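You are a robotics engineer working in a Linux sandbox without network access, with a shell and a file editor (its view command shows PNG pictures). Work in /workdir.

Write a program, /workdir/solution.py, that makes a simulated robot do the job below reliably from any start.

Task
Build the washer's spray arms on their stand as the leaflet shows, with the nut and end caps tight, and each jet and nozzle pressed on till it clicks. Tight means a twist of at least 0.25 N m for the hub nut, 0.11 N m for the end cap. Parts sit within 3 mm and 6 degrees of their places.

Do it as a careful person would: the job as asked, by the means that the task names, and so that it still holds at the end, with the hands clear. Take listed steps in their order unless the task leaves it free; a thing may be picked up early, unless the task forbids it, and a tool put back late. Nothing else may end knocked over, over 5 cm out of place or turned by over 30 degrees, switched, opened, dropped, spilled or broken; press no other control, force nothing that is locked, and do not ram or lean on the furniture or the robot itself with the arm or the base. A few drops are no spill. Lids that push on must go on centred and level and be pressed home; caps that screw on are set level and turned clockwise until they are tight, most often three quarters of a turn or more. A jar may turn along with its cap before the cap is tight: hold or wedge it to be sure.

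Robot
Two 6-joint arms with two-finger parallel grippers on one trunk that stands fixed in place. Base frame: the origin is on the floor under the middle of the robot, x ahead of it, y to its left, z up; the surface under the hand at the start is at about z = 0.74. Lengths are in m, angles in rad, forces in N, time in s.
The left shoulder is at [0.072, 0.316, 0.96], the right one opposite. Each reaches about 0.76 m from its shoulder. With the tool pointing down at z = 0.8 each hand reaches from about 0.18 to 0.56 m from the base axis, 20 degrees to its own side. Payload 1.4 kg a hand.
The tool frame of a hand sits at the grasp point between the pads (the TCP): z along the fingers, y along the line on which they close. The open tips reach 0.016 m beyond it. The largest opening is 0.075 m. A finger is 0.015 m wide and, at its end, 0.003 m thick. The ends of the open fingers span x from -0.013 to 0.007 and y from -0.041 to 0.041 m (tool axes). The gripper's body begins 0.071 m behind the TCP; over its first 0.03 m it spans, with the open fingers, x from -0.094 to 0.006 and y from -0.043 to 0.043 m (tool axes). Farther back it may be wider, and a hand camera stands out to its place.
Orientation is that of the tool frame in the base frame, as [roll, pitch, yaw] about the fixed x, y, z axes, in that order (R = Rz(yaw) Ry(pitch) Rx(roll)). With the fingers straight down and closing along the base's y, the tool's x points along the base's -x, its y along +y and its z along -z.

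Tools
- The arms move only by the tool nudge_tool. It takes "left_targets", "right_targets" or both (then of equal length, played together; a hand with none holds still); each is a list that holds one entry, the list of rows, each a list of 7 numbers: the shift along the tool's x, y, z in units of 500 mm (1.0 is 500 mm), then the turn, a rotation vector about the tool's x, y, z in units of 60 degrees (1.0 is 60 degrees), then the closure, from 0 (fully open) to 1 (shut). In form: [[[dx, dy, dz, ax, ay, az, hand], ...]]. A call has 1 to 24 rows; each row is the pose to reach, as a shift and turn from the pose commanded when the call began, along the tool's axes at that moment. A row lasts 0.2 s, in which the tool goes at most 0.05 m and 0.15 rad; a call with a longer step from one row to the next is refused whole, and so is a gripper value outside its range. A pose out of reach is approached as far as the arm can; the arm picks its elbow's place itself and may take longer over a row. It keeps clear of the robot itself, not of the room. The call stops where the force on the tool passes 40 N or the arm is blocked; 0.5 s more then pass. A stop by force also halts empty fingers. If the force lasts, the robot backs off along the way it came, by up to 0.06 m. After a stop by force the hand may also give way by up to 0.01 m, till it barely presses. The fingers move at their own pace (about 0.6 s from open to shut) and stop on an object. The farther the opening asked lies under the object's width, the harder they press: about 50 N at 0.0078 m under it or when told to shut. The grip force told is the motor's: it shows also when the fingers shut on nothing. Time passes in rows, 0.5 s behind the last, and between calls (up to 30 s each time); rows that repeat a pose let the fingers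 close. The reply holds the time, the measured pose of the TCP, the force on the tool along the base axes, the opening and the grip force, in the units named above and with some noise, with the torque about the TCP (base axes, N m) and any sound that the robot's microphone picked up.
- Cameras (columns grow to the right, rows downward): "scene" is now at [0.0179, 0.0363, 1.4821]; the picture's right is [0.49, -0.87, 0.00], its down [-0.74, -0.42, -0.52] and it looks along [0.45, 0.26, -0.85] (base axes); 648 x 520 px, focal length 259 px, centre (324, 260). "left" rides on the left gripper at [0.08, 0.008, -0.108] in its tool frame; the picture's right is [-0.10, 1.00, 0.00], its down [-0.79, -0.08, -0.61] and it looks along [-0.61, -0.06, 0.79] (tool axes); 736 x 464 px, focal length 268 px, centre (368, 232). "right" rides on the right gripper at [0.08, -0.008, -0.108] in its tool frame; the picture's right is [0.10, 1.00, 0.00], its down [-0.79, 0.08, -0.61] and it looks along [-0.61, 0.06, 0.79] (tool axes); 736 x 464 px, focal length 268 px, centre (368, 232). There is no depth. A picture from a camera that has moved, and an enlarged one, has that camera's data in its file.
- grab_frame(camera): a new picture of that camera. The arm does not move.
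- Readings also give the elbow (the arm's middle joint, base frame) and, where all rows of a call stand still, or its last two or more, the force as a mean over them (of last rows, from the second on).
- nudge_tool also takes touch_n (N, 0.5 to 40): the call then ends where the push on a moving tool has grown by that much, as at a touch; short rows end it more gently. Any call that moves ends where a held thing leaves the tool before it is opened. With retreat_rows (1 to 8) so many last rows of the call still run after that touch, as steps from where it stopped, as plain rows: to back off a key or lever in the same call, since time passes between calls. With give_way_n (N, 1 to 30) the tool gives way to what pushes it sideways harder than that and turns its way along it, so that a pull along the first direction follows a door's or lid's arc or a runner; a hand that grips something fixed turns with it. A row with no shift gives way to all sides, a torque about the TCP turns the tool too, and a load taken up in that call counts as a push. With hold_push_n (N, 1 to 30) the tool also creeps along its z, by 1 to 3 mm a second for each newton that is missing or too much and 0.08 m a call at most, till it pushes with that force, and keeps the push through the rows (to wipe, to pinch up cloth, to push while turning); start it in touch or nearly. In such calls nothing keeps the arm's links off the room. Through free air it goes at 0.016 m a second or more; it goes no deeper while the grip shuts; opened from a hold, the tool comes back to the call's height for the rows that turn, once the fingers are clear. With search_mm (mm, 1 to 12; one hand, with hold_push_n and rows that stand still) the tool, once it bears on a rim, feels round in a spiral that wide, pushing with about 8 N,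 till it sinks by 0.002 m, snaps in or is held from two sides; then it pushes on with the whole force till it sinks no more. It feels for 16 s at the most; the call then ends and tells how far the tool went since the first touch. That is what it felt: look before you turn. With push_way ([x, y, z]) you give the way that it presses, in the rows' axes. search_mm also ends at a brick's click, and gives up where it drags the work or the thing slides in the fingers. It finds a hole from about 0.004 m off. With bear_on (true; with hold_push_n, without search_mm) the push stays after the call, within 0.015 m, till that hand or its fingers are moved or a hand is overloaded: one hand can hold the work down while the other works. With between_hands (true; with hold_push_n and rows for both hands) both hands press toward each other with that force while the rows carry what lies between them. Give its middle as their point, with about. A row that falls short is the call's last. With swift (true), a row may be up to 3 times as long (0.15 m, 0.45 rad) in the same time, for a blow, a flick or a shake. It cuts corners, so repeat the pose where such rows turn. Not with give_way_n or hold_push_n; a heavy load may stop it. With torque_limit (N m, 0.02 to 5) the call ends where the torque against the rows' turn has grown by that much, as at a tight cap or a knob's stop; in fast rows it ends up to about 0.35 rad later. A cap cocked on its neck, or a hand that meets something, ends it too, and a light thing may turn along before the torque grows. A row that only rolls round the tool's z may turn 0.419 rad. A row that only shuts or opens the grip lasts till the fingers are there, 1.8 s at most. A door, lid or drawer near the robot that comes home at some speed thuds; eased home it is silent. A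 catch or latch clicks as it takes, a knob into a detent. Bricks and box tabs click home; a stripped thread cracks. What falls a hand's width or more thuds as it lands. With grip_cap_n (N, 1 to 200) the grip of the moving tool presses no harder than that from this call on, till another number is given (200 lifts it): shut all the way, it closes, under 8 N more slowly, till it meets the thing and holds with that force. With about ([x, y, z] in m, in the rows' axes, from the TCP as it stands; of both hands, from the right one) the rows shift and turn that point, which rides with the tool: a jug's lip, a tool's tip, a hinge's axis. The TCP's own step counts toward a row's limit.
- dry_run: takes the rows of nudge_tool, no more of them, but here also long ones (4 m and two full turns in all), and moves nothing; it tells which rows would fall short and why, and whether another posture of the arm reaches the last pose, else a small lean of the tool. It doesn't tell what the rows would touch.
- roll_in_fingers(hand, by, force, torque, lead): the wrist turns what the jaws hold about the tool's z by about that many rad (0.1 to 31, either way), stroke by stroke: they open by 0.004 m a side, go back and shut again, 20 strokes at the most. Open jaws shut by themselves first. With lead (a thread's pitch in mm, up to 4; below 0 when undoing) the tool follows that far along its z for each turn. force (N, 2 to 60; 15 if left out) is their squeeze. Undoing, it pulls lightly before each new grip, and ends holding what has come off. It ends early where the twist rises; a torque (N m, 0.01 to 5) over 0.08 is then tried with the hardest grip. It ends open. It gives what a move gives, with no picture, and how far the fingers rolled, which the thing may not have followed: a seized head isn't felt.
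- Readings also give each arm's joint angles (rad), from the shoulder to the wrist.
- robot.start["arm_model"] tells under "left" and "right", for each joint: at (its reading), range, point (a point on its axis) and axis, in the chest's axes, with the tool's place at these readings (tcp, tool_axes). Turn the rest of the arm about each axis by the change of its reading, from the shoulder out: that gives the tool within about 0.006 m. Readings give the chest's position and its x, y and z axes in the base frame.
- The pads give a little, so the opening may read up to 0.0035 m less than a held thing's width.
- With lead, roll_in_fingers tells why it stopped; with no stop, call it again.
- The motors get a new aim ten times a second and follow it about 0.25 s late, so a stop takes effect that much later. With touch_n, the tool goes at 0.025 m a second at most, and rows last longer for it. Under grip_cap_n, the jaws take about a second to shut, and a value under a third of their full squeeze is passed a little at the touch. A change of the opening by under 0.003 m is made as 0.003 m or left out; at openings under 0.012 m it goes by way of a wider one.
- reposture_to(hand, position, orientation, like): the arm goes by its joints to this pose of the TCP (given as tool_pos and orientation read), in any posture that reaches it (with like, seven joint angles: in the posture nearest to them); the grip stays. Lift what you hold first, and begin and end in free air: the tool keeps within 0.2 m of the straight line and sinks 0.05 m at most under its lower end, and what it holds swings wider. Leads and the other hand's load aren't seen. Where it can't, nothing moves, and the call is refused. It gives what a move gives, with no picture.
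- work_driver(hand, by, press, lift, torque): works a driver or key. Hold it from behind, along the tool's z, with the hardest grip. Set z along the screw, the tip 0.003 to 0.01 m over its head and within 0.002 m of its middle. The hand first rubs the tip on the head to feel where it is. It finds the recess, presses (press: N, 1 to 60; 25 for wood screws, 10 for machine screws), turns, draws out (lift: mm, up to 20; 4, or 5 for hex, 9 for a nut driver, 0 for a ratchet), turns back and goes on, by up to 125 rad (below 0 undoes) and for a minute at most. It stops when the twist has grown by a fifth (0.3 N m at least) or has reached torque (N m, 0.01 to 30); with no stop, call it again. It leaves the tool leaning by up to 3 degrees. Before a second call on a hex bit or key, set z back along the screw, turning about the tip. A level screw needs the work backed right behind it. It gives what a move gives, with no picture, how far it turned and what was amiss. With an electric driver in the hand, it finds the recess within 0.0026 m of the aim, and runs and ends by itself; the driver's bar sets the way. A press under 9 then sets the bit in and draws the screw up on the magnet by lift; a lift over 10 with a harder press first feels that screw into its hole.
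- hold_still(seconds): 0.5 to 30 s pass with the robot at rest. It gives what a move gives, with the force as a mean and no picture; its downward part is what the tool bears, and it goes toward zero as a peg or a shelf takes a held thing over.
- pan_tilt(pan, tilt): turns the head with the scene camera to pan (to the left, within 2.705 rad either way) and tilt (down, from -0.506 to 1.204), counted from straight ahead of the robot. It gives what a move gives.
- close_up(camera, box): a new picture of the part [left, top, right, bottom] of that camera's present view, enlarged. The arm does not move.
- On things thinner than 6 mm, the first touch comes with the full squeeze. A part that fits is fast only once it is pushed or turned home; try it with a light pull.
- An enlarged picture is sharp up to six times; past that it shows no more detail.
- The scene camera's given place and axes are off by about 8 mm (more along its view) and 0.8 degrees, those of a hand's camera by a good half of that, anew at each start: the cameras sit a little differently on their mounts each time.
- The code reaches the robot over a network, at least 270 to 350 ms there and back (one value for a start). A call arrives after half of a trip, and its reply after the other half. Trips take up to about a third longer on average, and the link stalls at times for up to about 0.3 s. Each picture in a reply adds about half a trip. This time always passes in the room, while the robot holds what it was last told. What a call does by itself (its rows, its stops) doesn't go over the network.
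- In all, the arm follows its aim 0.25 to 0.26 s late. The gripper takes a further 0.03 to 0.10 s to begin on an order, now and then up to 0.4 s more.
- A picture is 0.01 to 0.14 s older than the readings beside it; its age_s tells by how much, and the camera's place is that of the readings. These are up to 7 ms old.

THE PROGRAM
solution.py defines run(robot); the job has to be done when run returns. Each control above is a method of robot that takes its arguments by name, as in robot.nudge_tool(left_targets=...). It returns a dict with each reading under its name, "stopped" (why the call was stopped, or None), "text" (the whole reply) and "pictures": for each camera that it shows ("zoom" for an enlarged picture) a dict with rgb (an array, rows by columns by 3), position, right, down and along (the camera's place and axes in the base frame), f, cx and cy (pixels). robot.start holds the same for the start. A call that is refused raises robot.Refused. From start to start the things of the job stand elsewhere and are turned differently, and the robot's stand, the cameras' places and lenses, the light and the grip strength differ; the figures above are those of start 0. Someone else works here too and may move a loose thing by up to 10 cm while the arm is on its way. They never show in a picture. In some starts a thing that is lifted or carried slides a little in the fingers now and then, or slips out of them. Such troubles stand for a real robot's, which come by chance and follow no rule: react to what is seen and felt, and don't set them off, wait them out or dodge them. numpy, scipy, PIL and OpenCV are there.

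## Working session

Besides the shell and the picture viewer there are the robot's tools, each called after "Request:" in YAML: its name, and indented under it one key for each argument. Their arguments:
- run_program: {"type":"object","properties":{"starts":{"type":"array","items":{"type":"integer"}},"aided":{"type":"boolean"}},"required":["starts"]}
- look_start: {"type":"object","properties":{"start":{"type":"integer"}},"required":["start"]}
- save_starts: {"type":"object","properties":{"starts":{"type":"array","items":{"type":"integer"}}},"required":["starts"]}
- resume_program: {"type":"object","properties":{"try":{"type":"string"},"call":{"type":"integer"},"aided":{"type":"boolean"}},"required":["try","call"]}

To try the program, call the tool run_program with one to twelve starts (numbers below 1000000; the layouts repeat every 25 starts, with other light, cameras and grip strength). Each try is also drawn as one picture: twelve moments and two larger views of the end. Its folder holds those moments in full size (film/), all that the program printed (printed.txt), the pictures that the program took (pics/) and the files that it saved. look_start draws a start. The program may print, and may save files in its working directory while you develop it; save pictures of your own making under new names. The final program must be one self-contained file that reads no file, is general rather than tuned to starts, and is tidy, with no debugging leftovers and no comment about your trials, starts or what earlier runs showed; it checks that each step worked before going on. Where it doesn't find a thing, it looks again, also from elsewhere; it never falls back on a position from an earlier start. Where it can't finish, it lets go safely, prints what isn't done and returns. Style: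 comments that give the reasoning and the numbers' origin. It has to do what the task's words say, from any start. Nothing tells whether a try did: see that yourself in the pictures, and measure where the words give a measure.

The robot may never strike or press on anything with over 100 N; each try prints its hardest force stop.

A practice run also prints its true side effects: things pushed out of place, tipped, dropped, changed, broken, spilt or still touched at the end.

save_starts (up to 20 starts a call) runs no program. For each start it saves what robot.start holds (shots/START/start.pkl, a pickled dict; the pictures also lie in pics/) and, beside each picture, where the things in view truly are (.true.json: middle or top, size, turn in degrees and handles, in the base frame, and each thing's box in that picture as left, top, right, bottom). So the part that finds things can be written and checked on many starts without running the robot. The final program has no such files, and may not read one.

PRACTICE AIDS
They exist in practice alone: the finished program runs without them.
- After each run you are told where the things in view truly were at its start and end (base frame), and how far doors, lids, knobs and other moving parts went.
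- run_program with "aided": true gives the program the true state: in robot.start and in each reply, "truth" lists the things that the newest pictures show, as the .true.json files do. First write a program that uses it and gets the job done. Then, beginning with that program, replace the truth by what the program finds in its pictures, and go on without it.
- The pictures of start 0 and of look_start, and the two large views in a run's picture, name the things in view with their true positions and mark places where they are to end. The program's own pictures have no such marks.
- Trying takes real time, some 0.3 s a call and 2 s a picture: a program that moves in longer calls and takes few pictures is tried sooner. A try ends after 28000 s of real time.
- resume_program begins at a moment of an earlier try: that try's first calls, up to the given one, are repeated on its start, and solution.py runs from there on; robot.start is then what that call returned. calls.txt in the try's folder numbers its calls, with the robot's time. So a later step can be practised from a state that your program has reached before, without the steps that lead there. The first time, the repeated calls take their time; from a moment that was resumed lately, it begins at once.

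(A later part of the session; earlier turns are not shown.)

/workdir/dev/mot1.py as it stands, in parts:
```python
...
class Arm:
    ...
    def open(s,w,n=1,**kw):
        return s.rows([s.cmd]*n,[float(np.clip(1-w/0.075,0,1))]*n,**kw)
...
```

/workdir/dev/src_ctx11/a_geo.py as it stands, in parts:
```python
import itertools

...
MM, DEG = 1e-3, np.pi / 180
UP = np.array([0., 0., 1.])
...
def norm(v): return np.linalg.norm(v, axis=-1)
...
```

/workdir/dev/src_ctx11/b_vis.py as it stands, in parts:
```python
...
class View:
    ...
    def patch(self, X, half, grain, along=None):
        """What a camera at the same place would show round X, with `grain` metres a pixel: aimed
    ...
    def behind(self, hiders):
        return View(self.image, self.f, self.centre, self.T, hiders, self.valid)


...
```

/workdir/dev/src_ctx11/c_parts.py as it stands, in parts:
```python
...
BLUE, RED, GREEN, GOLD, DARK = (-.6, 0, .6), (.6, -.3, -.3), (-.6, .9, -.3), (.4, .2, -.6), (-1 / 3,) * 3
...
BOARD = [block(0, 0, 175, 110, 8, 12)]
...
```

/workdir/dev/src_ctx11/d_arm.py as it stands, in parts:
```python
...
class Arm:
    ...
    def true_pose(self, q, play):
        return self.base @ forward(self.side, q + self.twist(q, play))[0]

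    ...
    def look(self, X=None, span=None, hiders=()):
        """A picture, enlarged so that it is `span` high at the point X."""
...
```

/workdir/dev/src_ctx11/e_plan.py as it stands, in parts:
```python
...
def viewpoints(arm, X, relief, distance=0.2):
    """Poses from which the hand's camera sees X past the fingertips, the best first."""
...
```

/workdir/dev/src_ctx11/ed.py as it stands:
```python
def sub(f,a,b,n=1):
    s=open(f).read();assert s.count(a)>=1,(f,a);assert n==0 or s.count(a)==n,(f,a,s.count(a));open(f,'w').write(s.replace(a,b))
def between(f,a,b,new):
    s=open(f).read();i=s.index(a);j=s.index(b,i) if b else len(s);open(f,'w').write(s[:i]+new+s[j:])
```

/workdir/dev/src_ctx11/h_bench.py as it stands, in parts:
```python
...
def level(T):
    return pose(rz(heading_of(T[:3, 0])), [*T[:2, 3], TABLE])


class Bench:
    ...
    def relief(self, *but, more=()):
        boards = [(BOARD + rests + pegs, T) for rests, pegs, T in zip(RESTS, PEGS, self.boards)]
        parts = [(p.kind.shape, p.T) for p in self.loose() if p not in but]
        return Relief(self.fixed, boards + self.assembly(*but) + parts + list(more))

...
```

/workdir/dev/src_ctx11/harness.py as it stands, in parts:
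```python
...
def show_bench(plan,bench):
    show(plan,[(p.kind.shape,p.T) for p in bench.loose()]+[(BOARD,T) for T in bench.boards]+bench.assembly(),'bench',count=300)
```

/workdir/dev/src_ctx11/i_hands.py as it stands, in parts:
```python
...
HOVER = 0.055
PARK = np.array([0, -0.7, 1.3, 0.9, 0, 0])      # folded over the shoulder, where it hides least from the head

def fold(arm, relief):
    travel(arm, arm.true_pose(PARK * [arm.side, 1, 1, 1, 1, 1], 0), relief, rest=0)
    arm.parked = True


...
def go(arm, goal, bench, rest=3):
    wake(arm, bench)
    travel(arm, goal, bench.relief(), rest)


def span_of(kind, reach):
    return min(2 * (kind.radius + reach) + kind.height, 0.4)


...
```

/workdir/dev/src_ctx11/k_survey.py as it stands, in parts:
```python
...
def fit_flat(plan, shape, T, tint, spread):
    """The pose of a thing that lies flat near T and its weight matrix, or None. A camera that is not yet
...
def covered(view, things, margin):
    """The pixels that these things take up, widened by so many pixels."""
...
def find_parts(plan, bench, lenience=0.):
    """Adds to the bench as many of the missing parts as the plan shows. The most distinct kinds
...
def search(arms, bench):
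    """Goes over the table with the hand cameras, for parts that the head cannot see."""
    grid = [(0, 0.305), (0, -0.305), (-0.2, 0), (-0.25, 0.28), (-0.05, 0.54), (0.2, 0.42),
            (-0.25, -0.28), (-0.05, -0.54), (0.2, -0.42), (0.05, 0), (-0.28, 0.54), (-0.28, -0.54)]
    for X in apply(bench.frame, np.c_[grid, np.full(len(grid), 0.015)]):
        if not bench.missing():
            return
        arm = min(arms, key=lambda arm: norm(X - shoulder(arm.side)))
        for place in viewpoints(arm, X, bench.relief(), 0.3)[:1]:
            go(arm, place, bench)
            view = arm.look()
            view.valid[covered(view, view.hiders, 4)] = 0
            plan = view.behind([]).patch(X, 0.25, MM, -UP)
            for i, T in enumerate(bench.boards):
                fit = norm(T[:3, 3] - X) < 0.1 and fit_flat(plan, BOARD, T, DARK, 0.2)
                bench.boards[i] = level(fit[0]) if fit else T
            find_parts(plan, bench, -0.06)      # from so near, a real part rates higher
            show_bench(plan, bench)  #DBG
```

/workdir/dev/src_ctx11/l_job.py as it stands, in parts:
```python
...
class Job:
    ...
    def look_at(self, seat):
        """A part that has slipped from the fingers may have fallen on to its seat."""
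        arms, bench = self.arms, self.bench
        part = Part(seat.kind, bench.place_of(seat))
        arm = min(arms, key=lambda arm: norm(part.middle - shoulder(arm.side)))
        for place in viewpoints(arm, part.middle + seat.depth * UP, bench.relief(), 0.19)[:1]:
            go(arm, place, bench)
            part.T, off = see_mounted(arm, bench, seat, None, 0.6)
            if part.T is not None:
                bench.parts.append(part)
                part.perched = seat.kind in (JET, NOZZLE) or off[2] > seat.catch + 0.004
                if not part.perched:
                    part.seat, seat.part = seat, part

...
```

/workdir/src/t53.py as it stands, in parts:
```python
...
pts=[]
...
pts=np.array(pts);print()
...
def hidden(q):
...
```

```bash
cd /workdir/src && cat > t55.py <<'E'
exec(open('t53.py').read().split('res=[]')[0])
uv=np.rint(pts[:,1:3]*250+500).astype(int)
def hid(q,d=5):
    m=hidden(np.r_[q,0,0]);return cv2.dilate(m,np.ones((d,d)))[uv[:,1],uv[:,0]]>0
for A in ([0,-.5,1.3,.8],[-.3,-.5,1.3,.8]):
  for B in ([1.2,-.5,1.3,1.2],[1.2,-.5,1.3,.8],[1.6,-.5,1.3,.8],[2.,-.5,1.3,.8],[2.4,-.5,1.3,.8],[2.5,0,1.3,.3],[2.5,.3,1.3,.3]):
    a,b=hid(A),hid(B);print(A,B,a.sum(),b.sum(),(a&b).sum(),pts[a&b].round(2).tolist())
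E
python t55.py; cat h_bench.py
```

```text
[0.004  0.0592 1.4863]

[0, -0.5, 1.3, 0.8] [1.2, -0.5, 1.3, 1.2] 9 17 9 [[5.0, 0.23, 0.42, 0.75], [6.0, 0.18, 0.85, 0.75], [6.0, 0.02, 0.64, 0.76], [6.0, 0.07, 0.67, 0.76], [6.0, 0.02, 0.54, 0.75], [6.0, 0.12, 0.62, 0.76], [6.0, 0.1, 0.75, 0.76], [10.0, 0.22, 0.41, 0.75], [19.0, 0.25, 0.39, 0.75]]
[0, -0.5, 1.3, 0.8] [1.2, -0.5, 1.3, 0.8] 9 17 9 [[5.0, 0.23, 0.42, 0.75], [6.0, 0.18, 0.85, 0.75], [6.0, 0.02, 0.64, 0.76], [6.0, 0.07, 0.67, 0.76], [6.0, 0.02, 0.54, 0.75], [6.0, 0.12, 0.62, 0.76], [6.0, 0.1, 0.75, 0.76], [10.0, 0.22, 0.41, 0.75], [19.0, 0.25, 0.39, 0.75]]
[0, -0.5, 1.3, 0.8] [1.6, -0.5, 1.3, 0.8] 9 26 9 [[5.0, 0.23, 0.42, 0.75], [6.0, 0.18, 0.85, 0.75], [6.0, 0.02, 0.64, 0.76], [6.0, 0.07, 0.67, 0.76], [6.0, 0.02, 0.54, 0.75], [6.0, 0.12, 0.62, 0.76], [6.0, 0.1, 0.75, 0.76], [10.0, 0.22, 0.41, 0.75], [19.0, 0.25, 0.39, 0.75]]
[0, -0.5, 1.3, 0.8] [2.0, -0.5, 1.3, 0.8] 9 58 8 [[5.0, 0.23, 0.42, 0.75], [6.0, 0.18, 0.85, 0.75], [6.0, 0.07, 0.67, 0.76], [6.0, 0.02, 0.54, 0.75], [6.0, 0.12, 0.62, 0.76], [6.0, 0.1, 0.75, 0.76], [10.0, 0.22, 0.41, 0.75], [19.0, 0.25, 0.39, 0.75]]
[0, -0.5, 1.3, 0.8] [2.4, -0.5, 1.3, 0.8] 9 77 7 [[5.0, 0.23, 0.42, 0.75], [6.0, 0.18, 0.85, 0.75], [6.0, 0.02, 0.54, 0.75], [6.0, 0.12, 0.62, 0.76], [6.0, 0.1, 0.75, 0.76], [10.0, 0.22, 0.41, 0.75], [19.0, 0.25, 0.39, 0.75]]
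[0, -0.5, 1.3, 0.8] [2.5, 0, 1.3, 0.3] 9 10 6 [[6.0, 0.18, 0.85, 0.75], [6.0, 0.02, 0.64, 0.76], [6.0, 0.07, 0.67, 0.76], [6.0, 0.02, 0.54, 0.75], [6.0, 0.12, 0.62, 0.76], [6.0, 0.1, 0.75, 0.76]]
[0, -0.5, 1.3, 0.8] [2.5, 0.3, 1.3, 0.3] 9 5 5 [[6.0, 0.02, 0.64, 0.76], [6.0, 0.07, 0.67, 0.76], [6.0, 0.02, 0.54, 0.75], [6.0, 0.12, 0.62, 0.76], [6.0, 0.1, 0.75, 0.76]]
[-0.3, -0.5, 1.3, 0.8] [1.2, -0.5, 1.3, 1.2] 9 17 9 [[5.0, 0.23, 0.42, 0.75], [6.0, 0.18, 0.85, 0.75], [6.0, 0.02, 0.64, 0.76], [6.0, 0.07, 0.67, 0.76], [6.0, 0.02, 0.54, 0.75], [6.0, 0.12, 0.62, 0.76], [6.0, 0.1, 0.75, 0.76], [10.0, 0.22, 0.41, 0.75], [19.0, 0.25, 0.39, 0.75]]
[-0.3, -0.5, 1.3, 0.8] [1.2, -0.5, 1.3, 0.8] 9 17 9 [[5.0, 0.23, 0.42, 0.75], [6.0, 0.18, 0.85, 0.75], [6.0, 0.02, 0.64, 0.76], [6.0, 0.07, 0.67, 0.76], [6.0, 0.02, 0.54, 0.75], [6.0, 0.12, 0.62, 0.76], [6.0, 0.1, 0.75, 0.76], [10.0, 0.22, 0.41, 0.75], [19.0, 0.25, 0.39, 0.75]]
[-0.3, -0.5, 1.3, 0.8] [1.6, -0.5, 1.3, 0.8] 9 26 9 [[5.0, 0.23, 0.42, 0.75], [6.0, 0.18, 0.85, 0.75], [6.0, 0.02, 0.64, 0.76], [6.0, 0.07, 0.67, 0.76], [6.0, 0.02, 0.54, 0.75], [6.0, 0.12, 0.62, 0.76], [6.0, 0.1, 0.75, 0.76], [10.0, 0.22, 0.41, 0.75], [19.0, 0.25, 0.39, 0.75]]
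[-0.3, -0.5, 1.3, 0.8] [2.0, -0.5, 1.3, 0.8] 9 58 8 [[5.0, 0.23, 0.42, 0.75], [6.0, 0.18, 0.85, 0.75], [6.0, 0.07, 0.67, 0.76], [6.0, 0.02, 0.54, 0.75], [6.0, 0.12, 0.62, 0.76], [6.0, 0.1, 0.75, 0.76], [10.0, 0.22, 0.41, 0.75], [19.0, 0.25, 0.39, 0.75]]
[-0.3, -0.5, 1.3, 0.8] [2.4, -0.5, 1.3, 0.8] 9 77 7 [[5.0, 0.23, 0.42, 0.75], [6.0, 0.18, 0.85, 0.75], [6.0, 0.02, 0.54, 0.75], [6.0, 0.12, 0.62, 0.76], [6.0, 0.1, 0.75, 0.76], [10.0, 0.22, 0.41, 0.75], [19.0, 0.25, 0.39, 0.75]]
[-0.3, -0.5, 1.3, 0.8] [2.5, 0, 1.3, 0.3] 9 10 6 [[6.0, 0.18, 0.85, 0.75], [6.0, 0.02, 0.64, 0.76], [6.0, 0.07, 0.67, 0.76], [6.0, 0.02, 0.54, 0.75], [6.0, 0.12, 0.62, 0.76], [6.0, 0.1, 0.75, 0.76]]
[-0.3, -0.5, 1.3, 0.8] [2.5, 0.3, 1.3, 0.3] 9 5 5 [[6.0, 0.02, 0.64, 0.76], [6.0, 0.07, 0.67, 0.76], [6.0, 0.02, 0.54, 0.75], [6.0, 0.12, 0.62, 0.76], [6.0, 0.1, 0.75, 0.76]]
from g_find import *
# ---------------------------------------------------------------- the bench as a whole

STUD_TOP = 0.123


class Seat:
    """Where a part belongs: at (x, z) on the stand or on an arm, going on over a tip at `entry`.
    It stays `catch` too high until it is screwed or pressed."""

    def __init__(self, kind, on, x, z, entry, catch=0., yaw=0):
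        self.kind, self.on, self.part = kind, on, None
        self.T, self.depth, self.catch = pose(rz(yaw * DEG), np.array([x, 0, z]) * MM), (entry - z) * MM, catch * MM
        self.turned = 0.        # how far its part has been screwed on
        # The part has to pass the stud's top on its way, and hovers so that the camera sees both.
        self.tall = STUD_TOP - z * MM if on is None else self.depth
        self.hover = self.tall + (0.018 if self.tall > self.depth + MM else 0.03)


def leaflet():
    """The seats in the leaflet's order."""
    column = [Seat(RING, None, 0, 40, 101), Seat(WASH_ARM, None, 0, 49, 101), Seat(SPACER, None, 0, 69, 101),
              Seat(RINSE_ARM, None, 0, 88, 101, yaw=90), Seat(WASHER, None, 0, 102, 123), Seat(NUT, None, 0, 105.5, 123, 10)]
    return (column + [Seat(CAP, column[1], x, 20, 30, 6) for x in NECK_X]
            + [Seat(JET, column[1], x, 20, 28, 5.3) for x in JET_X]
            + [Seat(NOZZLE, column[3], x, 14, 22, 5.3) for x in NOZZLE_X])


def level(T):
    return pose(rz(heading_of(T[:3, 0])), [*T[:2, 3], TABLE])


class Bench:
    """What is known of the table: the stand, the boards and their frame, the parts and their seats."""

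    def __init__(self, stand, frame, boards):
        self.stand, self.frame, self.boards = Part(STAND, stand), frame, boards
        self.parts, self.seats = [], leaflet()
        self.reserved, self.letdowns = [], []       # room to keep free; parts that were not where they seemed
        self.fixtures = [TRUNK, (LEAFLET, frame)]
        self.fixed = Relief(np.full(CELLS, TABLE, np.float32), self.fixtures).heights

    def on_table(self, X, border):
        """The table reaches 0.66 m to each side of the boards' middle, and over 0.4 m along them."""
        return np.all(np.abs(apply(inv(self.frame), X)[..., :2]) < np.array([0.42, 0.66]) - border, -1)

    def loose(self, kind=None):
        return [p for p in self.parts if p.seat is None and p.grip is None and kind in (None, p.kind)]

    def missing(self):
        """The kinds of the parts whose place is not known."""
        kinds = [seat.kind for seat in self.seats]
        for part in self.parts:
            kinds.remove(part.kind)
        return kinds

    def let_down(self, kind, X):
        """How often a part of this kind was not to be had at X."""
        return sum(k is kind and norm(X - at) < 0.015 for k, at in self.letdowns)

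    def room_for(self, part):
        return all(norm(part.middle - other.middle) > 0.8 * min(part.kind.radius, other.kind.radius) for other in self.loose())

    def place_of(self, seat, stand=None):
        """A seat's pose in the base frame; for None, the stand's."""
        if seat is None:
            return self.stand.T if stand is None else stand
        return self.place_of(seat.on, stand) @ seat.T

    def note(self, seat, T):
        """Notes where a mounted arm was seen, which has some play on the post, or else the stand."""
        if seat is None:
            self.stand.T = level(T)
        else:
            self.stand.T = level(pose(self.stand.T[:3, :3], T[:3, 3]))
            seat.T = pose(rz(heading_of(T[:3, 0]) - heading_of(self.stand.T[:3, 0])), seat.T[:3, 3])

    def assembly(self, *but, around=None):
        """The stand and what is on it; `around` gives a seat and the pose in which its carrier was seen."""
        stand = self.stand.T if around is None else around[1] @ inv(self.place_of(around[0].on, np.eye(4)))
        mounted = [(s.kind.shape, self.place_of(s, stand)) for s in self.seats if s.part and s.part not in but]
        return mounted + ([] if self.stand in but else [(STAND.shape, stand)])

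    def edges(self):
        """The boards as they hide what lies behind them; a little low, to spare what lies on them."""
        return [(BOARD, shift(T, -1.5 * MM * UP)) for T in self.boards]

    def relief(self, *but, more=()):
        boards = [(BOARD + rests + pegs, T) for rests, pegs, T in zip(RESTS, PEGS, self.boards)]
        parts = [(p.kind.shape, p.T) for p in self.loose() if p not in but]
        return Relief(self.fixed, boards + self.assembly(*but) + parts + list(more))

    def ground(self, kind):
        """What a part of this kind may lie on. Only the arms and the washer have rests."""
        rested = kind is WASHER or not kind.round
        things = [(BOARD + rests * rested, T) for rests, T in zip(RESTS, self.boards)] + [(STAND.shape[:1], self.stand.T)]
        relief = Relief(np.full(CELLS, TABLE, np.float32), things)
        return lambda X: relief.height(X, None if kind.round else 1)


# ---------------------------------------------------------------- planning a part's way

MOVE = 3.       # each pick and put costs as much as this much awkwardness


def free_spots(bench, part, count, apart):
    """Places on the bare table that leave the hand room. Two in three are easy to reach for one
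    hand, the others for both."""
    relief = bench.relief(part, more=bench.reserved)
    x, y = (a.ravel() for a in np.meshgrid(np.arange(0.06, 0.62, 0.02), np.arange(-0.8, 0.9, 0.02)))
    X = np.c_[x, y, np.full(len(x), TABLE)]
    around = lambda r: relief.height(X[:, None] + circle(r / MM, 0, n=12), 3).max(1) - TABLE
    reach = np.array([norm((X - shoulder(side))[:, :2]) for side in SIDES.values()])
    cost = 20 * around(0.05) + 8 * around(0.1) + 2 * norm(X - part.middle)
    cost[(np.maximum(around(0), around(min(part.kind.radius, 0.03))) > MM) | ~bench.on_table(X, 0.1)] = np.inf
    spots = []
    while len(spots) < count and np.isfinite(cost.min()):
        needed = reach.max(0) if len(spots) % 3 == 2 else reach.min(0)
        spots.append(X[np.argmin(cost + ((needed - 0.36) / 0.1) ** 2)])
        cost[norm(X - spots[-1]) < apart] = np.inf
    return spots


def places_for(bench, part, turns):
    """Poses in which the part could be laid on the table, turned in one of these ways."""
    kind, relief = part.kind, bench.relief(part, more=bench.reserved)
    spots = free_spots(bench, part, *((6, 0.09) if kind.round else (45, 0.05)))
    poses = [resting(kind, R, X, flat(TABLE)) for X in spots for R in turns]
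    return [T for T in poses if relief.height(apply(T, kind.skin), 2).max() < TABLE + MM
            and bench.on_table(apply(T, kind.skin), 0.02).all()]


def lay_downs(bench, part):
    """Poses in which the part could be laid down on its way."""
    turns = [np.eye(3)]
    if not part.kind.round:
        turns = [rz(a) for a in np.arange(8) * np.pi / 8]
    elif part.T[2, 2] < 0.97:
        turns += [rx(np.pi)] + [rz(a) @ ry(np.pi / 2) for a in np.arange(8) * np.pi / 4]
    return places_for(bench, part, turns)


def mounting_stances(arm, bench, seat, relief, whim):
    """As `stances`, for a part on its seat. The hand camera has to see the seat past the part."""
    T = bench.place_of(seat)
    tip = T[:3, 3] + seat.depth * UP

    def extra(arm, P):
        # The seat may turn out to be 10 mm farther off than it seems now.
        high = shift(P, seat.hover * UP + 0.01 * unit((T[:3, 3] - shoulder(arm.side)) * [1, 1, 0]))
        eyes = apply(high, [arm.lens[:3, 3]])[:, 0]
        q = arm.roughly(high)
        # With the elbow nearly straight, the readings are at their worst.
        cost = 4. * ~in_sight(relief, eyes, tip) + (np.maximum(0, 55 * DEG - q[:, 2]) / (15 * DEG)) ** 2
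        return np.where(leeway(arm.side, q) > 0.08, cost + (whim(arm, P) if whim else 0), np.inf)

    cost, P, roomy = stances(arm, seat.kind, T, relief, extra)
    cost += ((TILTS - 5 * DEG) / (20 * DEG)) ** 2
    allowed = (TILTS > -16 * DEG) & (TILTS < 41 * DEG)
    return np.where(allowed, cost, np.inf), P, roomy


def next_move(arms, bench, part, seat, whim=None):
    """The first leg of the cheapest way of the part to its seat, or, without one, to any free
    spot. Gives the arm, its stance for the pick and the put, and the pose to lay the part down
    in (None for the seat itself), or None if there is no way. `whim` adds to the cost of each
    pose, to vary a second try."""
    kind, relief = part.kind, bench.relief(part)
    picks = [stances(arm, kind, part.T, relief, whim) for arm in arms]

    def best(picks, puts, slants):
        """A part may be let go slanting by a few steps of tilt; it falls on its face then."""
        options = []
        for arm, pick, put in zip(arms, picks, puts):
            for slant in slants:
                total = pick[0] + np.roll(put[0], -slant) + 0.3 * slant ** 2 + MOVE
                i = total.argmin()
                j = (i + slant) % len(TILTS)
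                options.append((total[i], arm, (pick[1][i], pick[2][i]), (put[1][j], put[2][j])))
        return min(options, key=first)

    mounts = seat and [mounting_stances(arm, bench, seat, relief, whim) for arm in arms]
    options = [best(picks, mounts, (0,)) + (None,)] if seat else []
    if (not options or options[0][0] > 2 * MOVE + 3) and any(np.isfinite(pick[0]).any() for pick in picks):
        poses = lay_downs(bench, part)
        stops = [[stances(arm, kind, T, relief) for arm in arms] for T in poses]
        slants = range(-3, 4) if kind.round else range(-2, 3)
        rest = np.array([best(stop, mounts, (0,))[0] if seat else MOVE * (1 - T[2, 2]) for stop, T in zip(stops, poses)])
        if seat and len(poses) and part.T[2, 2] < 0.97:
            table = np.array([[stance[0] for stance in stop] for stop in stops])
            eased = np.min([np.roll(table, -s, 2) + 0.3 * s ** 2 for s in slants], 0)
            legs = (table[:, None] + eased[None]).min((2, 3)) + MOVE
            for _ in range(3):
                rest = np.minimum(rest, (legs + rest).min(1))
        for stop, T, left in zip(stops, poses, rest):
            leg = best(picks, stop, slants)
            options.append((leg[0] + left,) + leg[1:] + (T,))
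    choice = min(options, key=first, default=(np.inf,))
    if not np.isfinite(choice[0]):
        return None
    say('   plan', kind.name, round(choice[0], 1), choice[1].hand, 'tilts', [round(angle_between(s[0][:3, 2], -UP) / DEG) for s in choice[2:4]], 'roomy', choice[2][1], choice[3][1], 'to', None if choice[4] is None else (choice[4][:3, 3], choice[4][:3, 2]))  #DBG
    return choice[1:]


def blocker(arms, bench, part):
    """A neighbour that keeps the hands from a part and can itself be taken, or None."""
    for other in sorted(bench.loose(), key=lambda other: norm(other.middle - part.middle)):
        if other is not part and norm(other.middle - part.middle) < 0.17 + other.kind.radius:
            relief = bench.relief(part, other)
            freed = any(np.isfinite(stances(arm, part.kind, part.T, relief)[0]).any() for arm in arms)
            if freed and next_move(arms, bench, other, None):
                return other


def shoulder_distance(X):
    return np.min([norm((X - shoulder(side))[..., :2]) for side in SIDES.values()], 0)


def handy(bench):
    """Whether a hand can point straight down at the nut and at each cap."""
    return all(shoulder_distance(bench.place_of(s)[:3, 3]) < 0.44 for s in bench.seats if s.kind in (NUT, CAP))


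def plan_stand(arms, bench):
    """The nut and the caps need a hand that points straight down, which it does only within
    0.44 m of its shoulder. Gives the arm, its grip on the post, and the stand's poses on the
    way to a place where all seats are that near."""
    start, plate = bench.stand.T, oblong(100, 70, 0, 15)
    plate = np.vstack([plate, (plate + np.roll(plate, 1, 0)) / 2])
    x, y, yaw = (a.ravel() for a in np.meshgrid(np.arange(0.24, 0.5, 0.01), np.arange(-0.2, 0.21, 0.02) + start[1, 3],
                                                np.arange(-40, 41, 5) * DEG))
    goals = pose(rz(yaw) @ start[:3, :3], np.c_[x, y, np.full(len(x), TABLE)])
    # The fingers can turn the stand only while it slides, by about 3 rad a metre.
    length = norm(goals[:, :3, 3] - start[:3, 3])
    cost = np.where(np.abs(yaw) < 3 * length, 2 * yaw ** 2 + 2 * length, np.inf)
    for seat in bench.seats[5:]:
        X = bench.place_of(seat, goals)[:, :3, 3]
        cost += ((shoulder_distance(X) - 0.3) / (0.14 if seat.kind in (NUT, CAP) else 0.2)) ** 6
        cost += (np.maximum(0, FRONT + 0.09 - X[:, 0]) / 0.03) ** 2
    ways = pose(rz(yaw[:, None] * SHARES) @ start[:3, :3],
                start[:3, 3] + (goals[:, None, :3, 3] - start[:3, 3]) * SHARES[:, None])
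    relief = bench.relief(*bench.loose(), bench.stand)
    cost[relief.height(apply(ways[:, 2:], plate), 2).max((1, 2)) > TABLE + MM] = np.inf
    for part in bench.loose():
        cost += (1. if part.kind.round else 4.) * in_the_way(part, ways)
    for way in ways[np.argsort(cost)[:min(200, np.isfinite(cost).sum())]]:
        options = []
        for arm, quarter, tilt in itertools.product(arms, range(4), np.arange(0, 50, 5) * DEG):
            grip = pose(rz(quarter * np.pi / 2)) @ grip_pose(STAND, tilt)
            options.append((effort(arm, way @ grip, relief, 0.018, 0.05).max() + tilt + quarter % 2, arm, grip))
        total, arm, grip = min(options, key=first)
        if total < 5:
            return arm, grip, way
    raise Trouble('found no place for the stand within reach')


SHARES = np.linspace(0, 1, 9)


def in_the_way(part, ways):
    """Whether a part lies in the plate's path, or where the arms will hang over it."""
    X = apply(part.T, part.kind.skin if not part.kind.round else [[0, 0, 0]])
    size = part.kind.width / 2 if part.kind.round else 0
    local = np.abs(apply(inv(ways), X))[..., :2] - size
    within = lambda local, a, b: np.all(local < (a, b), -1).any(-1)
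    return within(local, 0.125, 0.095).any(-1) | within(local[..., -1, :, :], 0.2, 0.06) | within(local[..., -1, :, :], 0.05, 0.165)
```

```bash
cd /workdir/src && cat > /tmp/e.py <<'E'
from ed import *
sub('i_hands.py',"PARK = np.array([0, -0.7, 1.3, 0.9, 0, 0])      # folded over the shoulder, where it hides least from the head","PARK = np.array([0, -0.5, 1.3, 0.8, 0, 0])      # folded over the shoulder, where it hides least from the head")
sub('i_hands.py',"arm.true_pose(PARK * [arm.side, 1, 1, 1, 1, 1], 0)","arm.true_pose(PARK, 0)")
sub('k_survey.py',"""        for place in viewpoints(arm, X, bench.relief(), 0.3)[:1]:
            go(arm, place, bench)
            view = arm.look()
            view.valid[covered(view, view.hiders, 4)] = 0
            plan = view.behind([]).patch(X, 0.25, MM, -UP)
            for i, T in enumerate(bench.boards):
                fit = norm(T[:3, 3] - X) < 0.1 and fit_flat(plan, BOARD, T, DARK, 0.2)
                bench.boards[i] = level(fit[0]) if fit else T
            find_parts(plan, bench, -0.06)      # from so near, a real part rates higher
            show_bench(plan, bench)  #DBG
""","""        if go_to_any(arm, viewpoints(arm, X, bench.relief(), 0.3), bench):
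            view = arm.look()
            view.valid[covered(view, view.hiders, 4)] = 0
            plan = view.behind([]).patch(X, 0.25, MM, -UP)
            for i, T in enumerate(bench.boards):
                fit = norm(T[:3, 3] - X) < 0.1 and fit_flat(plan, BOARD, T, DARK, 0.2)
                bench.boards[i] = level(fit[0]) if fit else T
            find_parts(plan, bench, -0.06)      # from so near, a real part rates higher
            show_bench(plan, bench)  #DBG
""")
sub('i_hands.py',"""def span_of(kind""","""def go_to_any(arm, goals, bench):
    \"\"\"Goes to the first of these poses to which there is a way. Gives whether there was one.\"\"\"
    for goal in goals[:4]:
        with contextlib.suppress(NoWay):
            go(arm, goal, bench)
            return True
    return False


def span_of(kind""")
sub('l_job.py',"""        for place in viewpoints(arm, part.middle + seat.depth * UP, bench.relief(), 0.19)[:1]:
            go(arm, place, bench)
""","""        if go_to_any(arm, viewpoints(arm, part.middle + seat.depth * UP, bench.relief(), 0.19), bench):
""")
sub('a_geo.py',"import itertools","import contextlib\nimport itertools")
E
PYTHONPATH=. python /tmp/e.py; cat a_geo.py | head -30; cat f_cal.py; cat j_mount.py
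```

```text
import contextlib
import itertools

import cv2
import numpy as np
from scipy.spatial import ConvexHull
from scipy.spatial.transform import Rotation

MM, DEG = 1e-3, np.pi / 180
UP = np.array([0., 0., 1.])
TABLE = 0.74


class Trouble(Exception):
    """A step did not work out; the caller looks again and retries, or gives up."""


class NoWay(Trouble):
    """The planned way cannot be taken, but another may be."""


# ---------------------------------------------------------------- geometry

def turn(axis, angle):
    """Rotation matrices about x, y or z (0, 1, 2); the angle may be an array."""
    i, j = (axis + 1) % 3, (axis + 2) % 3
    R = np.zeros(np.shape(angle) + (3, 3))
    R[..., axis, axis] = 1
    R[..., i, i] = R[..., j, j] = np.cos(angle)
    R[..., j, i] = np.sin(angle)
from e_plan import *
# ---------------------------------------------------------------- calibration

def sight_stand(view, T, reach, swing):
    """The stand's pose in this view, if it is within `reach` and the angle `swing` of T, and the
    weight matrix of that pose; None if it is not seen well."""
    plate, grain = STAND.shape[:1], 2 * MM if reach > 0.02 else MM
    search = Search(view.patch(T[:3, 3], 0.14 + reach, grain), BLUE)
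    turns = np.arange(-(swing // (3 * DEG)), swing / (3 * DEG)) * 3 * DEG
    starts = [max((search.best(plate, moved(T, np.r_[view.T[:3, 2] * d * max(reach, 0.04), UP * a]), reach) for a in turns), key=first)
              for d in (0, -0.15, 0.15, -0.35, 0.35)]
    prior, fits = stiffness(np.eye(3), 0.02, 0.06), []
    # The plate's upper edge, its lower edge and its shadow are easily mixed up; the post tells which fit is right.
    for (_, start), shape in itertools.product(sorted(starts, key=first, reverse=True), (plate, STAND.shape)):
        rough = refine([view], shape, start, start, prior, grain * np.array([6, 4, 2.5, 1.5]), BLUE if shape is plate else None)[0]
        fits.append(refine([view], STAND.shape, rough, start, prior, [0.003, 0.002, 0.0015], count=400))
        if fits[-1][1] > 0.85:
            break
    T0 = T  #DBG
    T, share, H = max(fits, key=lambda fit: fit[1])
    say('   stand', mmdeg(diff(T, T0)), round(share, 2), len(fits))  #DBG
    return (T, H) if share > 0.78 else None


def fit_errors(arm, sightings):
    """Finds the arm's errors under which all its sightings of the stand agree (Gauss-Newton, with
    outliers weighed down)."""
    def misses(errors):
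        arm.believe(errors)
        return np.array([W @ diff(stand, arm.true_pose(q, play) @ arm.lens @ seen) for q, play, stand, seen, W in sightings])

    x = (arm.errors - arm.USUAL) / arm.SPREAD
    for tolerance in (1e4, 100, 30, 30):
        miss, *nudged = (misses(arm.USUAL + (x + dx) * arm.SPREAD) for dx in np.vstack([0 * x, 0.01 * np.eye(len(x))]))
        weight = np.repeat(1 / (1 + norm(miss) ** 2 / tolerance), 6)
        J = (nudged - miss).reshape(len(x), -1) / 0.01
        x -= np.linalg.solve(J * weight @ J.T + np.eye(len(x)), J * weight @ miss.ravel() + x)
    say('   misses', norm(misses(arm.USUAL + x * arm.SPREAD)).round(1))  #DBG
    arm.believe(arm.USUAL + x * arm.SPREAD)


def postures_in_view(arm, X, relief, dice, stretched):
    """Postures from which the camera has X clear of the fingers, with the elbow well bent or
    else nearly straight."""
    n, draw = 60000, dice.uniform
    toward = heading_of(X - shoulder(arm.side)) + draw(-1, 1, n)
    reach, tilt = (draw(0.45, 0.72, n), draw(-15, 55, n)) if stretched else (draw(0.2, 0.62, n), draw(-20, 50, n))
    place = shoulder(arm.side) + np.c_[reach * np.cos(toward), reach * np.sin(toward), draw(-0.04, 0.04, n)]
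    T = pose(pointing(toward + draw(-0.5, 0.5, n), tilt * DEG) @ rz(draw(-110, 110, n) * DEG), place)
    c = (inv(T @ arm.lens) @ np.r_[X, 1])[:, :3]
    near, aside = max(0.42, norm(X - shoulder(arm.side)) - 0.2), 0.9 if stretched else 0.7
    T = T[(c[:, 2] > 0.15) & (norm(c) < near) & (np.abs(c[:, 0] / c[:, 2]) < aside) & (np.abs(c[:, 1] / c[:, 2] + 0.42) < 0.16)]
    q = np.nan_to_num(arm.roughly(T))
    high = relief.gap(apply(T, np.vstack(finger_points(OPEN, OPEN) + (BODY,))), 3) > 0.04
    elbow = (q[:, 2] < 38 * DEG) & (leeway(arm.side, q) > 0.08) if stretched else (q[:, 2] > 50 * DEG) & (leeway(arm.side, q) > 0.25)
    return q[high & elbow & ~cramped(arm.side, q, apply(T, BODY), 1.15)]


def unlike(postures, count):
    """A few of these postures that are as unlike each other as can be, in the order of a short tour."""
    if len(postures) <= count:
        return postures
    chosen = [postures[norm(postures - postures.mean(0)).argmin()]]
    while len(chosen) < count:
        chosen.append(postures[norm(postures[:, None] - chosen).min(1).argmax()])
    tour = [chosen.pop(0)]
    while chosen:
        tour.append(chosen.pop(int(norm(np.array(chosen) - tour[-1]).argmin())))
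    return tour


def calibrate(arm, stand, relief, dice):
    """The readings are some degrees off. Pictures of the stand from unlike postures tell how."""
    sightings = []
    arm.believe(arm.USUAL)
    arm.sightings = sightings  #DBG
    for stretched, count in ((False, 9), (True, 3)):
        for q in unlike(postures_in_view(arm, stand[:3, 3], relief, dice, stretched), count):
            try:
                travel(arm, arm.true_pose(q, 0), relief, rest=3)
            except NoWay:
                say('   skipped', (q / DEG).round())  #DBG
                continue
            say('   posture', (q / DEG).round())  #DBG
            # The stand is sought the nearer to where it should appear, the more is known.
            reach, swing = (0.07, 10) if len(sightings) < 5 else (0.035, 4) if stretched else (0.02, 1)
            view = arm.look(stand[:3, 3] + 0.03 * UP, 0.45 if len(sightings) < 3 else 0.3 if stretched else 0.26)
            seen = sight_stand(view, stand, reach, swing * DEG)
            if seen:
                # Beyond the picture's own error, a posture repeats to about 0.4 mm and 0.1 degrees.
                spread = np.linalg.inv(seen[1]) + np.diag([0.4 * MM] * 3 + [0.1 * DEG] * 3) ** 2
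                sightings.append((arm.q, arm.play, stand, inv(view.T) @ seen[0], np.linalg.inv(np.linalg.cholesky(spread))))
                fit_errors(arm, sightings)
        if len(sightings) < 5:
            raise Trouble('the %s hand did not find the stand' % arm.hand)
    say('calibrated', arm.hand, (arm.errors[:6] / DEG).round(1), mmdeg(arm.errors[6:12]), mmdeg(arm.errors[12:18]), (arm.errors[18:] / DEG).round(2))  #DBG
from i_hands import *
# ---------------------------------------------------------------- seats seen from close by

def see_seat(arm, bench, seat, before=None):
    """The pose of what carries the seat (the stand or an arm), as this arm sees it from where it
    is now, and a close-up. The longest thing in view tells the distance, the close-up the rest."""
    guide = seat.on or next((s for s in bench.seats[3::-2] if s.part and s is not seat), None)
    carried = inv(bench.place_of(guide)) @ bench.place_of(seat.on)
    expected = bench.place_of(seat.on) if before is None else before
    held = [(arm.held.kind.shape, arm.T @ arm.held.grip)] if arm.held else []
    tip = (expected @ seat.T)[:3, 3] + seat.depth * UP
    wide = arm.look(tip, 0.22)
    close = arm.look((tip + arm.T[:3, 3]) / 2, 0.05 + 2 * min(seat.kind.radius, 0.03))
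    fingers = wide.hiders

    def hide_all_but(thing, carrier):
        wide.hiders = close.hiders = fingers + held + bench.assembly(thing, around=(seat, carrier))

    thing = guide.part if guide else bench.stand
    hide_all_but(thing, expected)
    shape, guess = thing.kind.shape, expected @ inv(carried)
    search = Search(wide.patch(tip, 0.15, 0.8 * MM))
    prior, fits = stiffness(np.eye(3), 0.004 if before is None else 0.0025, [0.012, 0.012, 0.03]), []

    def best_start(farther, swings, reach):
        return max((search.best(shape, moved(guess, np.r_[wide.T[:3, 2] * farther * MM, UP * a * DEG]), reach, 900)
                    for a in swings), key=first)

    def starts():
        """Near to where it was seen just before; then farther round, and at other distances."""
        if before is not None:
            yield best_start(0, (-1.5, 0, 1.5), 0.006)
        yield from sorted((best_start(d, (-4, -2, 0, 2, 4), 0.014) for d in (0, -3, 3, -6, 6, -10, 10)), key=first, reverse=True)

    tries = []  #DBG
    for rating, start in starts():
        tries.append((rating,))  #DBG
        hide_all_but(thing, start @ carried)
        T = refine([wide], shape, start, guess, prior, np.array([3, 2, 1.5]) * MM, None, 1200)[0]
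        T, share, H = refine([wide, close], shape, T, guess, prior, np.array([1.5, 1, 0.7, 0.5]) * MM, None, 1200)
        # A wrong fit may meet more edges by hiding the faint ones, so straying counts against it.
        strayed = norm((T @ carried @ seat.T - expected @ seat.T)[:3, 3]) / MM
        fits.append((share - min(strayed ** 2 / (400 if before is None else 100), 0.25), share, T, H))
        if fits[-1][0] > 0.72:
            break
    _, share, T, H = max(fits, key=first)
    carrier = T @ carried
    say('   guide', [round(t[0], 2) for t in tries], [round(f[1], 2) for f in fits], mmdeg(diff(carrier @ seat.T, expected @ seat.T)), 'sd', mmdeg(np.sqrt(np.diag(np.linalg.inv(H)))))  #DBG
    if share < 0.45:
        for v in (wide, close): show(v, [(shape, T)], 'badseat', count=2000)  #DBG
        raise Trouble('the stand is not where it was')
    if guide and seat.on is None and not bench.seats[5].part:
        # An arm has half a millimetre and two degrees of play on the post.
        first_ = carrier  #DBG
        hide_all_but(bench.stand, carrier)
        prior = stiffness(np.eye(3), 0.0004, [0.001, 0.001, 0.03])
        carrier, share, H = refine([wide, close], STAND.shape, carrier, carrier, prior, np.array([3, 2, 1.2, 0.7]) * MM, None, 1200)
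        say('   post', round(share, 2), mmdeg(diff(carrier @ seat.T, first_ @ seat.T)))  #DBG
    for v in (wide, close): show(v, [(shape, T), ((seat.on.kind if seat.on else STAND).shape, carrier)] + held, 'seat %.2f' % share, count=2000); keep(v, 'seat%d' % (v is close), kind=seat.kind, pose=carrier, tool=arm.T, width=arm.width, seat=seat.T, held=arm.held and arm.held.kind, grip=arm.held and arm.held.grip)  #DBG
    bench.note(guide, T)
    close.hiders = fingers
    return carrier, close


def see_mounted(arm, bench, seat, carrier=None, convincing=0.3):
    """The pose of the seat's part as this arm sees it, and how far that is from the seat."""
    kind = seat.kind
    carrier, close = see_seat(arm, bench, seat, carrier)
    close.hiders = close.hiders + bench.assembly(seat.part, around=(seat, carrier))
    home = carrier @ seat.T
    grain = np.clip(kind.radius / 28, 0.3 * MM, MM)
    search = Search(close.patch(middle(kind, home), min(kind.radius, 0.12) + 0.025, grain), kind.tint)
    heights = np.arange(-3, 14) * MM
    ratings = [search.map(kind.shape, shift(home, z * UP), 1, kind.edge_count).max() for z in heights]
    start = shift(home, heights[np.argmax(ratings)] * UP)
    prior = stiffness(np.eye(3), [0.001, 0.001, 0.004], 0.03)
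    T, share, _ = refine([close], kind.shape, start, start, prior, np.array([1.5, 1, 0.7, 0.5]) * MM, kind.tint, 2 * kind.edge_count)
    rating = search.map(kind.shape, T, 0, kind.edge_count)[0, 0]
    off = diff(inv(carrier) @ T, seat.T)
    say('   mounted', kind.name, round(rating, 2), round(share, 2), mmdeg(off), np.round(ratings, 2))  #DBG
    show(close, [(kind.shape, T)], 'mounted %s %.2f' % (kind.name, rating), count=kind.edge_count * 3); keep(close, 'mounted', kind=kind, pose=T, carrier=carrier, seat=seat.T)  #DBG
    return (T, off) if rating > convincing else (None, None)


# ---------------------------------------------------------------- mounting

def tool_on(seat, carrier, part, near):
    """The tool's pose, as like `near` as can be, that has the part on its seat."""
    T, now = carrier @ seat.T, (near @ part.grip)[:3, :3]
    if part.kind.round:
        axis = np.cross(now[:, 2], T[:3, 2])
        R = rotm(unit(axis) * angle_between(now[:, 2], T[:3, 2])) @ now
    else:
        R = T[:3, :3] @ rz(np.pi * (now[:, 0] @ T[:3, 0] < 0))
    return pose(R, T[:3, 3]) @ inv(part.grip)


def line_up(arm, bench, seat, near, aside):
    """Brings the part to just over its seat's tip. Gives the tool's pose for the seated part."""
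    part = arm.held
    over = raised(arm, tool_on(seat, bench.place_of(seat.on), part, near), seat.hover)
    if part.kind is WASH_ARM:
        # It hides the stand that is under it, so the first look is taken from beside the post.
        sides = shift(over, np.outer([-0.06, 0.06, 0], over[:3, 1]))
        over = sides[np.argmin(np.minimum(effort(arm, sides, bench.relief(), arm.width, arm.width) + [0, 0, 5], [99, 99, 9]))]
    go(arm, over, bench)
    carrier = see_seat(arm, bench, seat)[0]
    see_grip(arm)
    goal = tool_on(seat, carrier, part, near)
    arm.line(shift(goal, (seat.tall + 0.014) * UP), shift(goal, (seat.depth + 0.008) * UP))
    arm.poise(shift(goal, seat.depth * UP), part.grip[:3, 3], 2 * MM, part.kind.round)
    for _ in range(2):
        # A large correction throws doubt on one of the last two looks; a further one decides.
        carrier = see_seat(arm, bench, seat, carrier)[0]
        before, goal = goal, shift(tool_on(seat, carrier, part, near), aside)
        arm.poise(shift(goal, (seat.depth - MM) * UP), part.grip[:3, 3], 0.7 * MM, part.kind.round)
        if norm(apply(goal, part.grip[:3, 3]) - apply(before, part.grip[:3, 3])) < 0.004:
            break
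    return goal, carrier


def lower(arm, seat, goal):
    """Lets the part down over the tip. Gives whether it went on, rather than on top or beside."""
    point = arm.held.grip[:3, 3]
    off = lambda: apply(arm.T, point) - apply(goal, point)
    arm.dip(shift(goal, max(seat.depth - 0.01, 0) * UP), point)
    say('   entered', mmdeg(off()), arm.reply[arm.hand + '_force'], arm.width)  #DBG
    if seat.catch:
        return off()[2] < (seat.depth + seat.catch) / 2 + 0.3 * MM and norm(off()[:2]) < 3.5 * MM
    if off()[2] > seat.depth - 0.005:
        return False
    arm.line(goal, step=0.008)
    arm.dip(goal, point)
    say('   lowered', mmdeg(off()), arm.reply[arm.hand + '_force'], arm.width)  #DBG
    return off()[2] < 0.008 and norm(off()[:2]) < 5 * MM


def press(arm):
    """Pushes the held plug home, no harder than it takes (5 to about 25 N)."""
    clicks = arm.clicks
    for newtons in (5, 9, 13, 17, 21, 26, 31):
        if arm.clicks == clicks:
            arm.bear(newtons, arm.held.grip[:3, 3])
            say('      bear', newtons, mmdeg((arm.T @ arm.held.grip)[:3, 3]), arm.reply[arm.hand + '_force'], arm.width)  #DBG


def mount(arm, bench, seat, stance, dice):
    """Sets the held part on its seat, and presses it till it clicks if it is a plug. Gives the
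    pose in which the seat's carrier was seen."""
    part, (near, roomy) = arm.held, stance
    for attempt in range(3):
        # A second try is aimed a little aside, lest the same small error of sight spoil it too.
        goal, carrier = line_up(arm, bench, seat, near, attempt * dice.normal(0, 0.4 * MM, 3) * [1, 1, 0])
        clicks = arm.clicks
        done = lower(arm, seat, goal)
        if part.kind in (JET, NOZZLE):
            if done and arm.clicks == clicks:
                press(arm)
            done = arm.clicks > clicks
        if arm.width < part.kind.width - 0.005:
            raise Trouble('the %s is no longer in the fingers' % part.kind.name)
        arm.relax()
        if done:
            part.seat, seat.part, seat.turned = seat, part, 0.
            let_go(arm, roomy)
            return carrier
        say('   NOT ON', attempt); show(arm.look(apply(arm.T, TIP), 0.08), [], 'noton')  #DBG
        arm.line(shift(goal, (seat.depth + 0.012) * UP))
    raise Trouble('the %s does not go on' % part.kind.name)


def check(arm, bench, seat, carrier, slack):
    """Gives the pose of the seat's part and how much too high it sits. If that is more than
    `slack`, or it is not on its seat, it counts as loose again."""
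    part = seat.part
    T, off = see_mounted(arm, bench, seat, carrier)
    if T is None or off[2] > slack or norm(off[:2]) > 0.003:
        part.seat = seat.part = None
        if T is not None:
            part.T, part.perched = T, True
        raise Trouble('the %s does not sit right' % part.kind.name)
    return T, off[2]


# ---------------------------------------------------------------- screwing

def turning_stance(arm, X, kind, relief):
    """The longest range through which the hand can roll while it points straight down at X,
    and its pose in the middle of that range."""
    spins = np.arange(-180, 180, 5) * DEG
    P = pose(pointing(heading_of(X - shoulder(arm.side)) + spins), X + TIP)
    free = np.isfinite(effort(arm, P, relief, kind.width, opening(kind, True)))
    runs = [list(run) for ok, run in itertools.groupby(range(len(P)), free.__getitem__) if ok]
    run = max(runs, key=len, default=[0])
    return (len(run) - 1) * 5 * DEG, P[run[len(run) // 2]]


def screwed(T, angle, pitch):
    """The pose turned clockwise about the upright through it, and down the thread."""
    return pose(rz(-angle) @ T[:3, :3], T[:3, 3] - angle / (2 * np.pi) * pitch * UP)


def stroke(arm, kind, goal, angle, pitch, **stop):
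    """Takes the part anew, half the angle back from the pose `goal`, and turns it through that
    angle. Gives how far it went, and whether it went all the way."""
    def arc(T, a, b, pitch):
        return [arm.angles(screwed(T, x, pitch)) for x in np.linspace(a, b, int(abs(b - a) / 0.14) + 2)[1:]]

    start = screwed(goal, -angle / 2, 0)
    arm.follow(arc(goal, -diff(arm.T, goal)[5], -angle / 2, 0))
    arm.dip(start, TIP, 1)
    arm.settle(start, TIP, 1.5 * MM, True)
    arm.jaws(0)
    if not -0.004 < arm.width - kind.width < 0.002:
        raise Trouble('the fingers missed the %s' % kind.name)
    start = arm.T
    free = arm.follow(arc(start, 0, angle, pitch), 1, **stop)
    went = angle / 2 - diff(arm.T, screwed(start, angle / 2, 0))[5]
    say('      stroke', round(went / DEG), free, mmdeg(arm.T[:3, 3] - goal[:3, 3]), arm.reply[arm.hand + '_force'], arm.reply[arm.hand + '_torque'], arm.width)  #DBG
    arm.jaws(opening(kind, True))
    return went, free


def tighten(arms, bench, seat):
    """Screws the nut or a cap on in strokes of half a turn, until two strokes in a row end at
    a twist well above the one that counts as tight. The turns tell whether it is home then."""
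    kind = seat.kind
    pitch, twist, bite = (1.6 * MM, 0.4, 8 * MM) if kind is NUT else (2 * MM, 0.25, 5 * MM)
    X, relief = apply(bench.place_of(seat), [0, 0, seat.catch + bite]), bench.relief(seat.part)
    room, goal, arm = max(((*turning_stance(arm, X, kind, relief), arm) for arm in arms), key=first)
    angle, stops = min(room - 0.15, 3.1), 0
    say('   tighten', arm.hand, round(room / DEG))  #DBG
    if angle < 0.5:
        raise Trouble('no hand can turn the %s' % kind.name)
    arm.jaws(opening(kind, True))
    go(arm, raised(arm, goal, 0.045), bench)
    T, high = check(arm, bench, seat, None, seat.depth + 0.004)
    goal = shift(goal, apply(T, [0, 0, bite]) - X)
    sunk = lambda: seat.turned / (2 * np.pi) * pitch
    home = shift(goal, min(sunk() - seat.catch, 0) * UP)
    now = lambda: shift(home, max(seat.catch - sunk(), 0) * UP)
    arm.line(raised(arm, goal, 0.02), raised(arm, goal, 0.002))
    while stops < 2:
        if sunk() > seat.catch + 0.008:
            seat.turned = 0.
            raise Trouble('the %s does not get tight' % kind.name)
        went, free = stroke(arm, kind, now(), angle, pitch, torque_limit=twist)
        seat.turned += went
        stops = 0 if free else stops + 1 if went < 0.6 else 1
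    # Tight long before the thread's end, it is cocked: then it is undone, to be started anew.
    cocked = sunk() < 0.8 * seat.catch and high > 0.003
    say('   tight', round(seat.turned / 2 / np.pi, 2), 'turns')  #DBG
    while cocked and seat.turned > 0:
        seat.turned += stroke(arm, kind, now(), -angle, pitch)[0]
    arm.line(raised(arm, arm.T, 0.04), rest=1)
    if cocked:
        seat.turned = 0.
        raise Trouble('the %s stuck before it was home' % kind.name)
```

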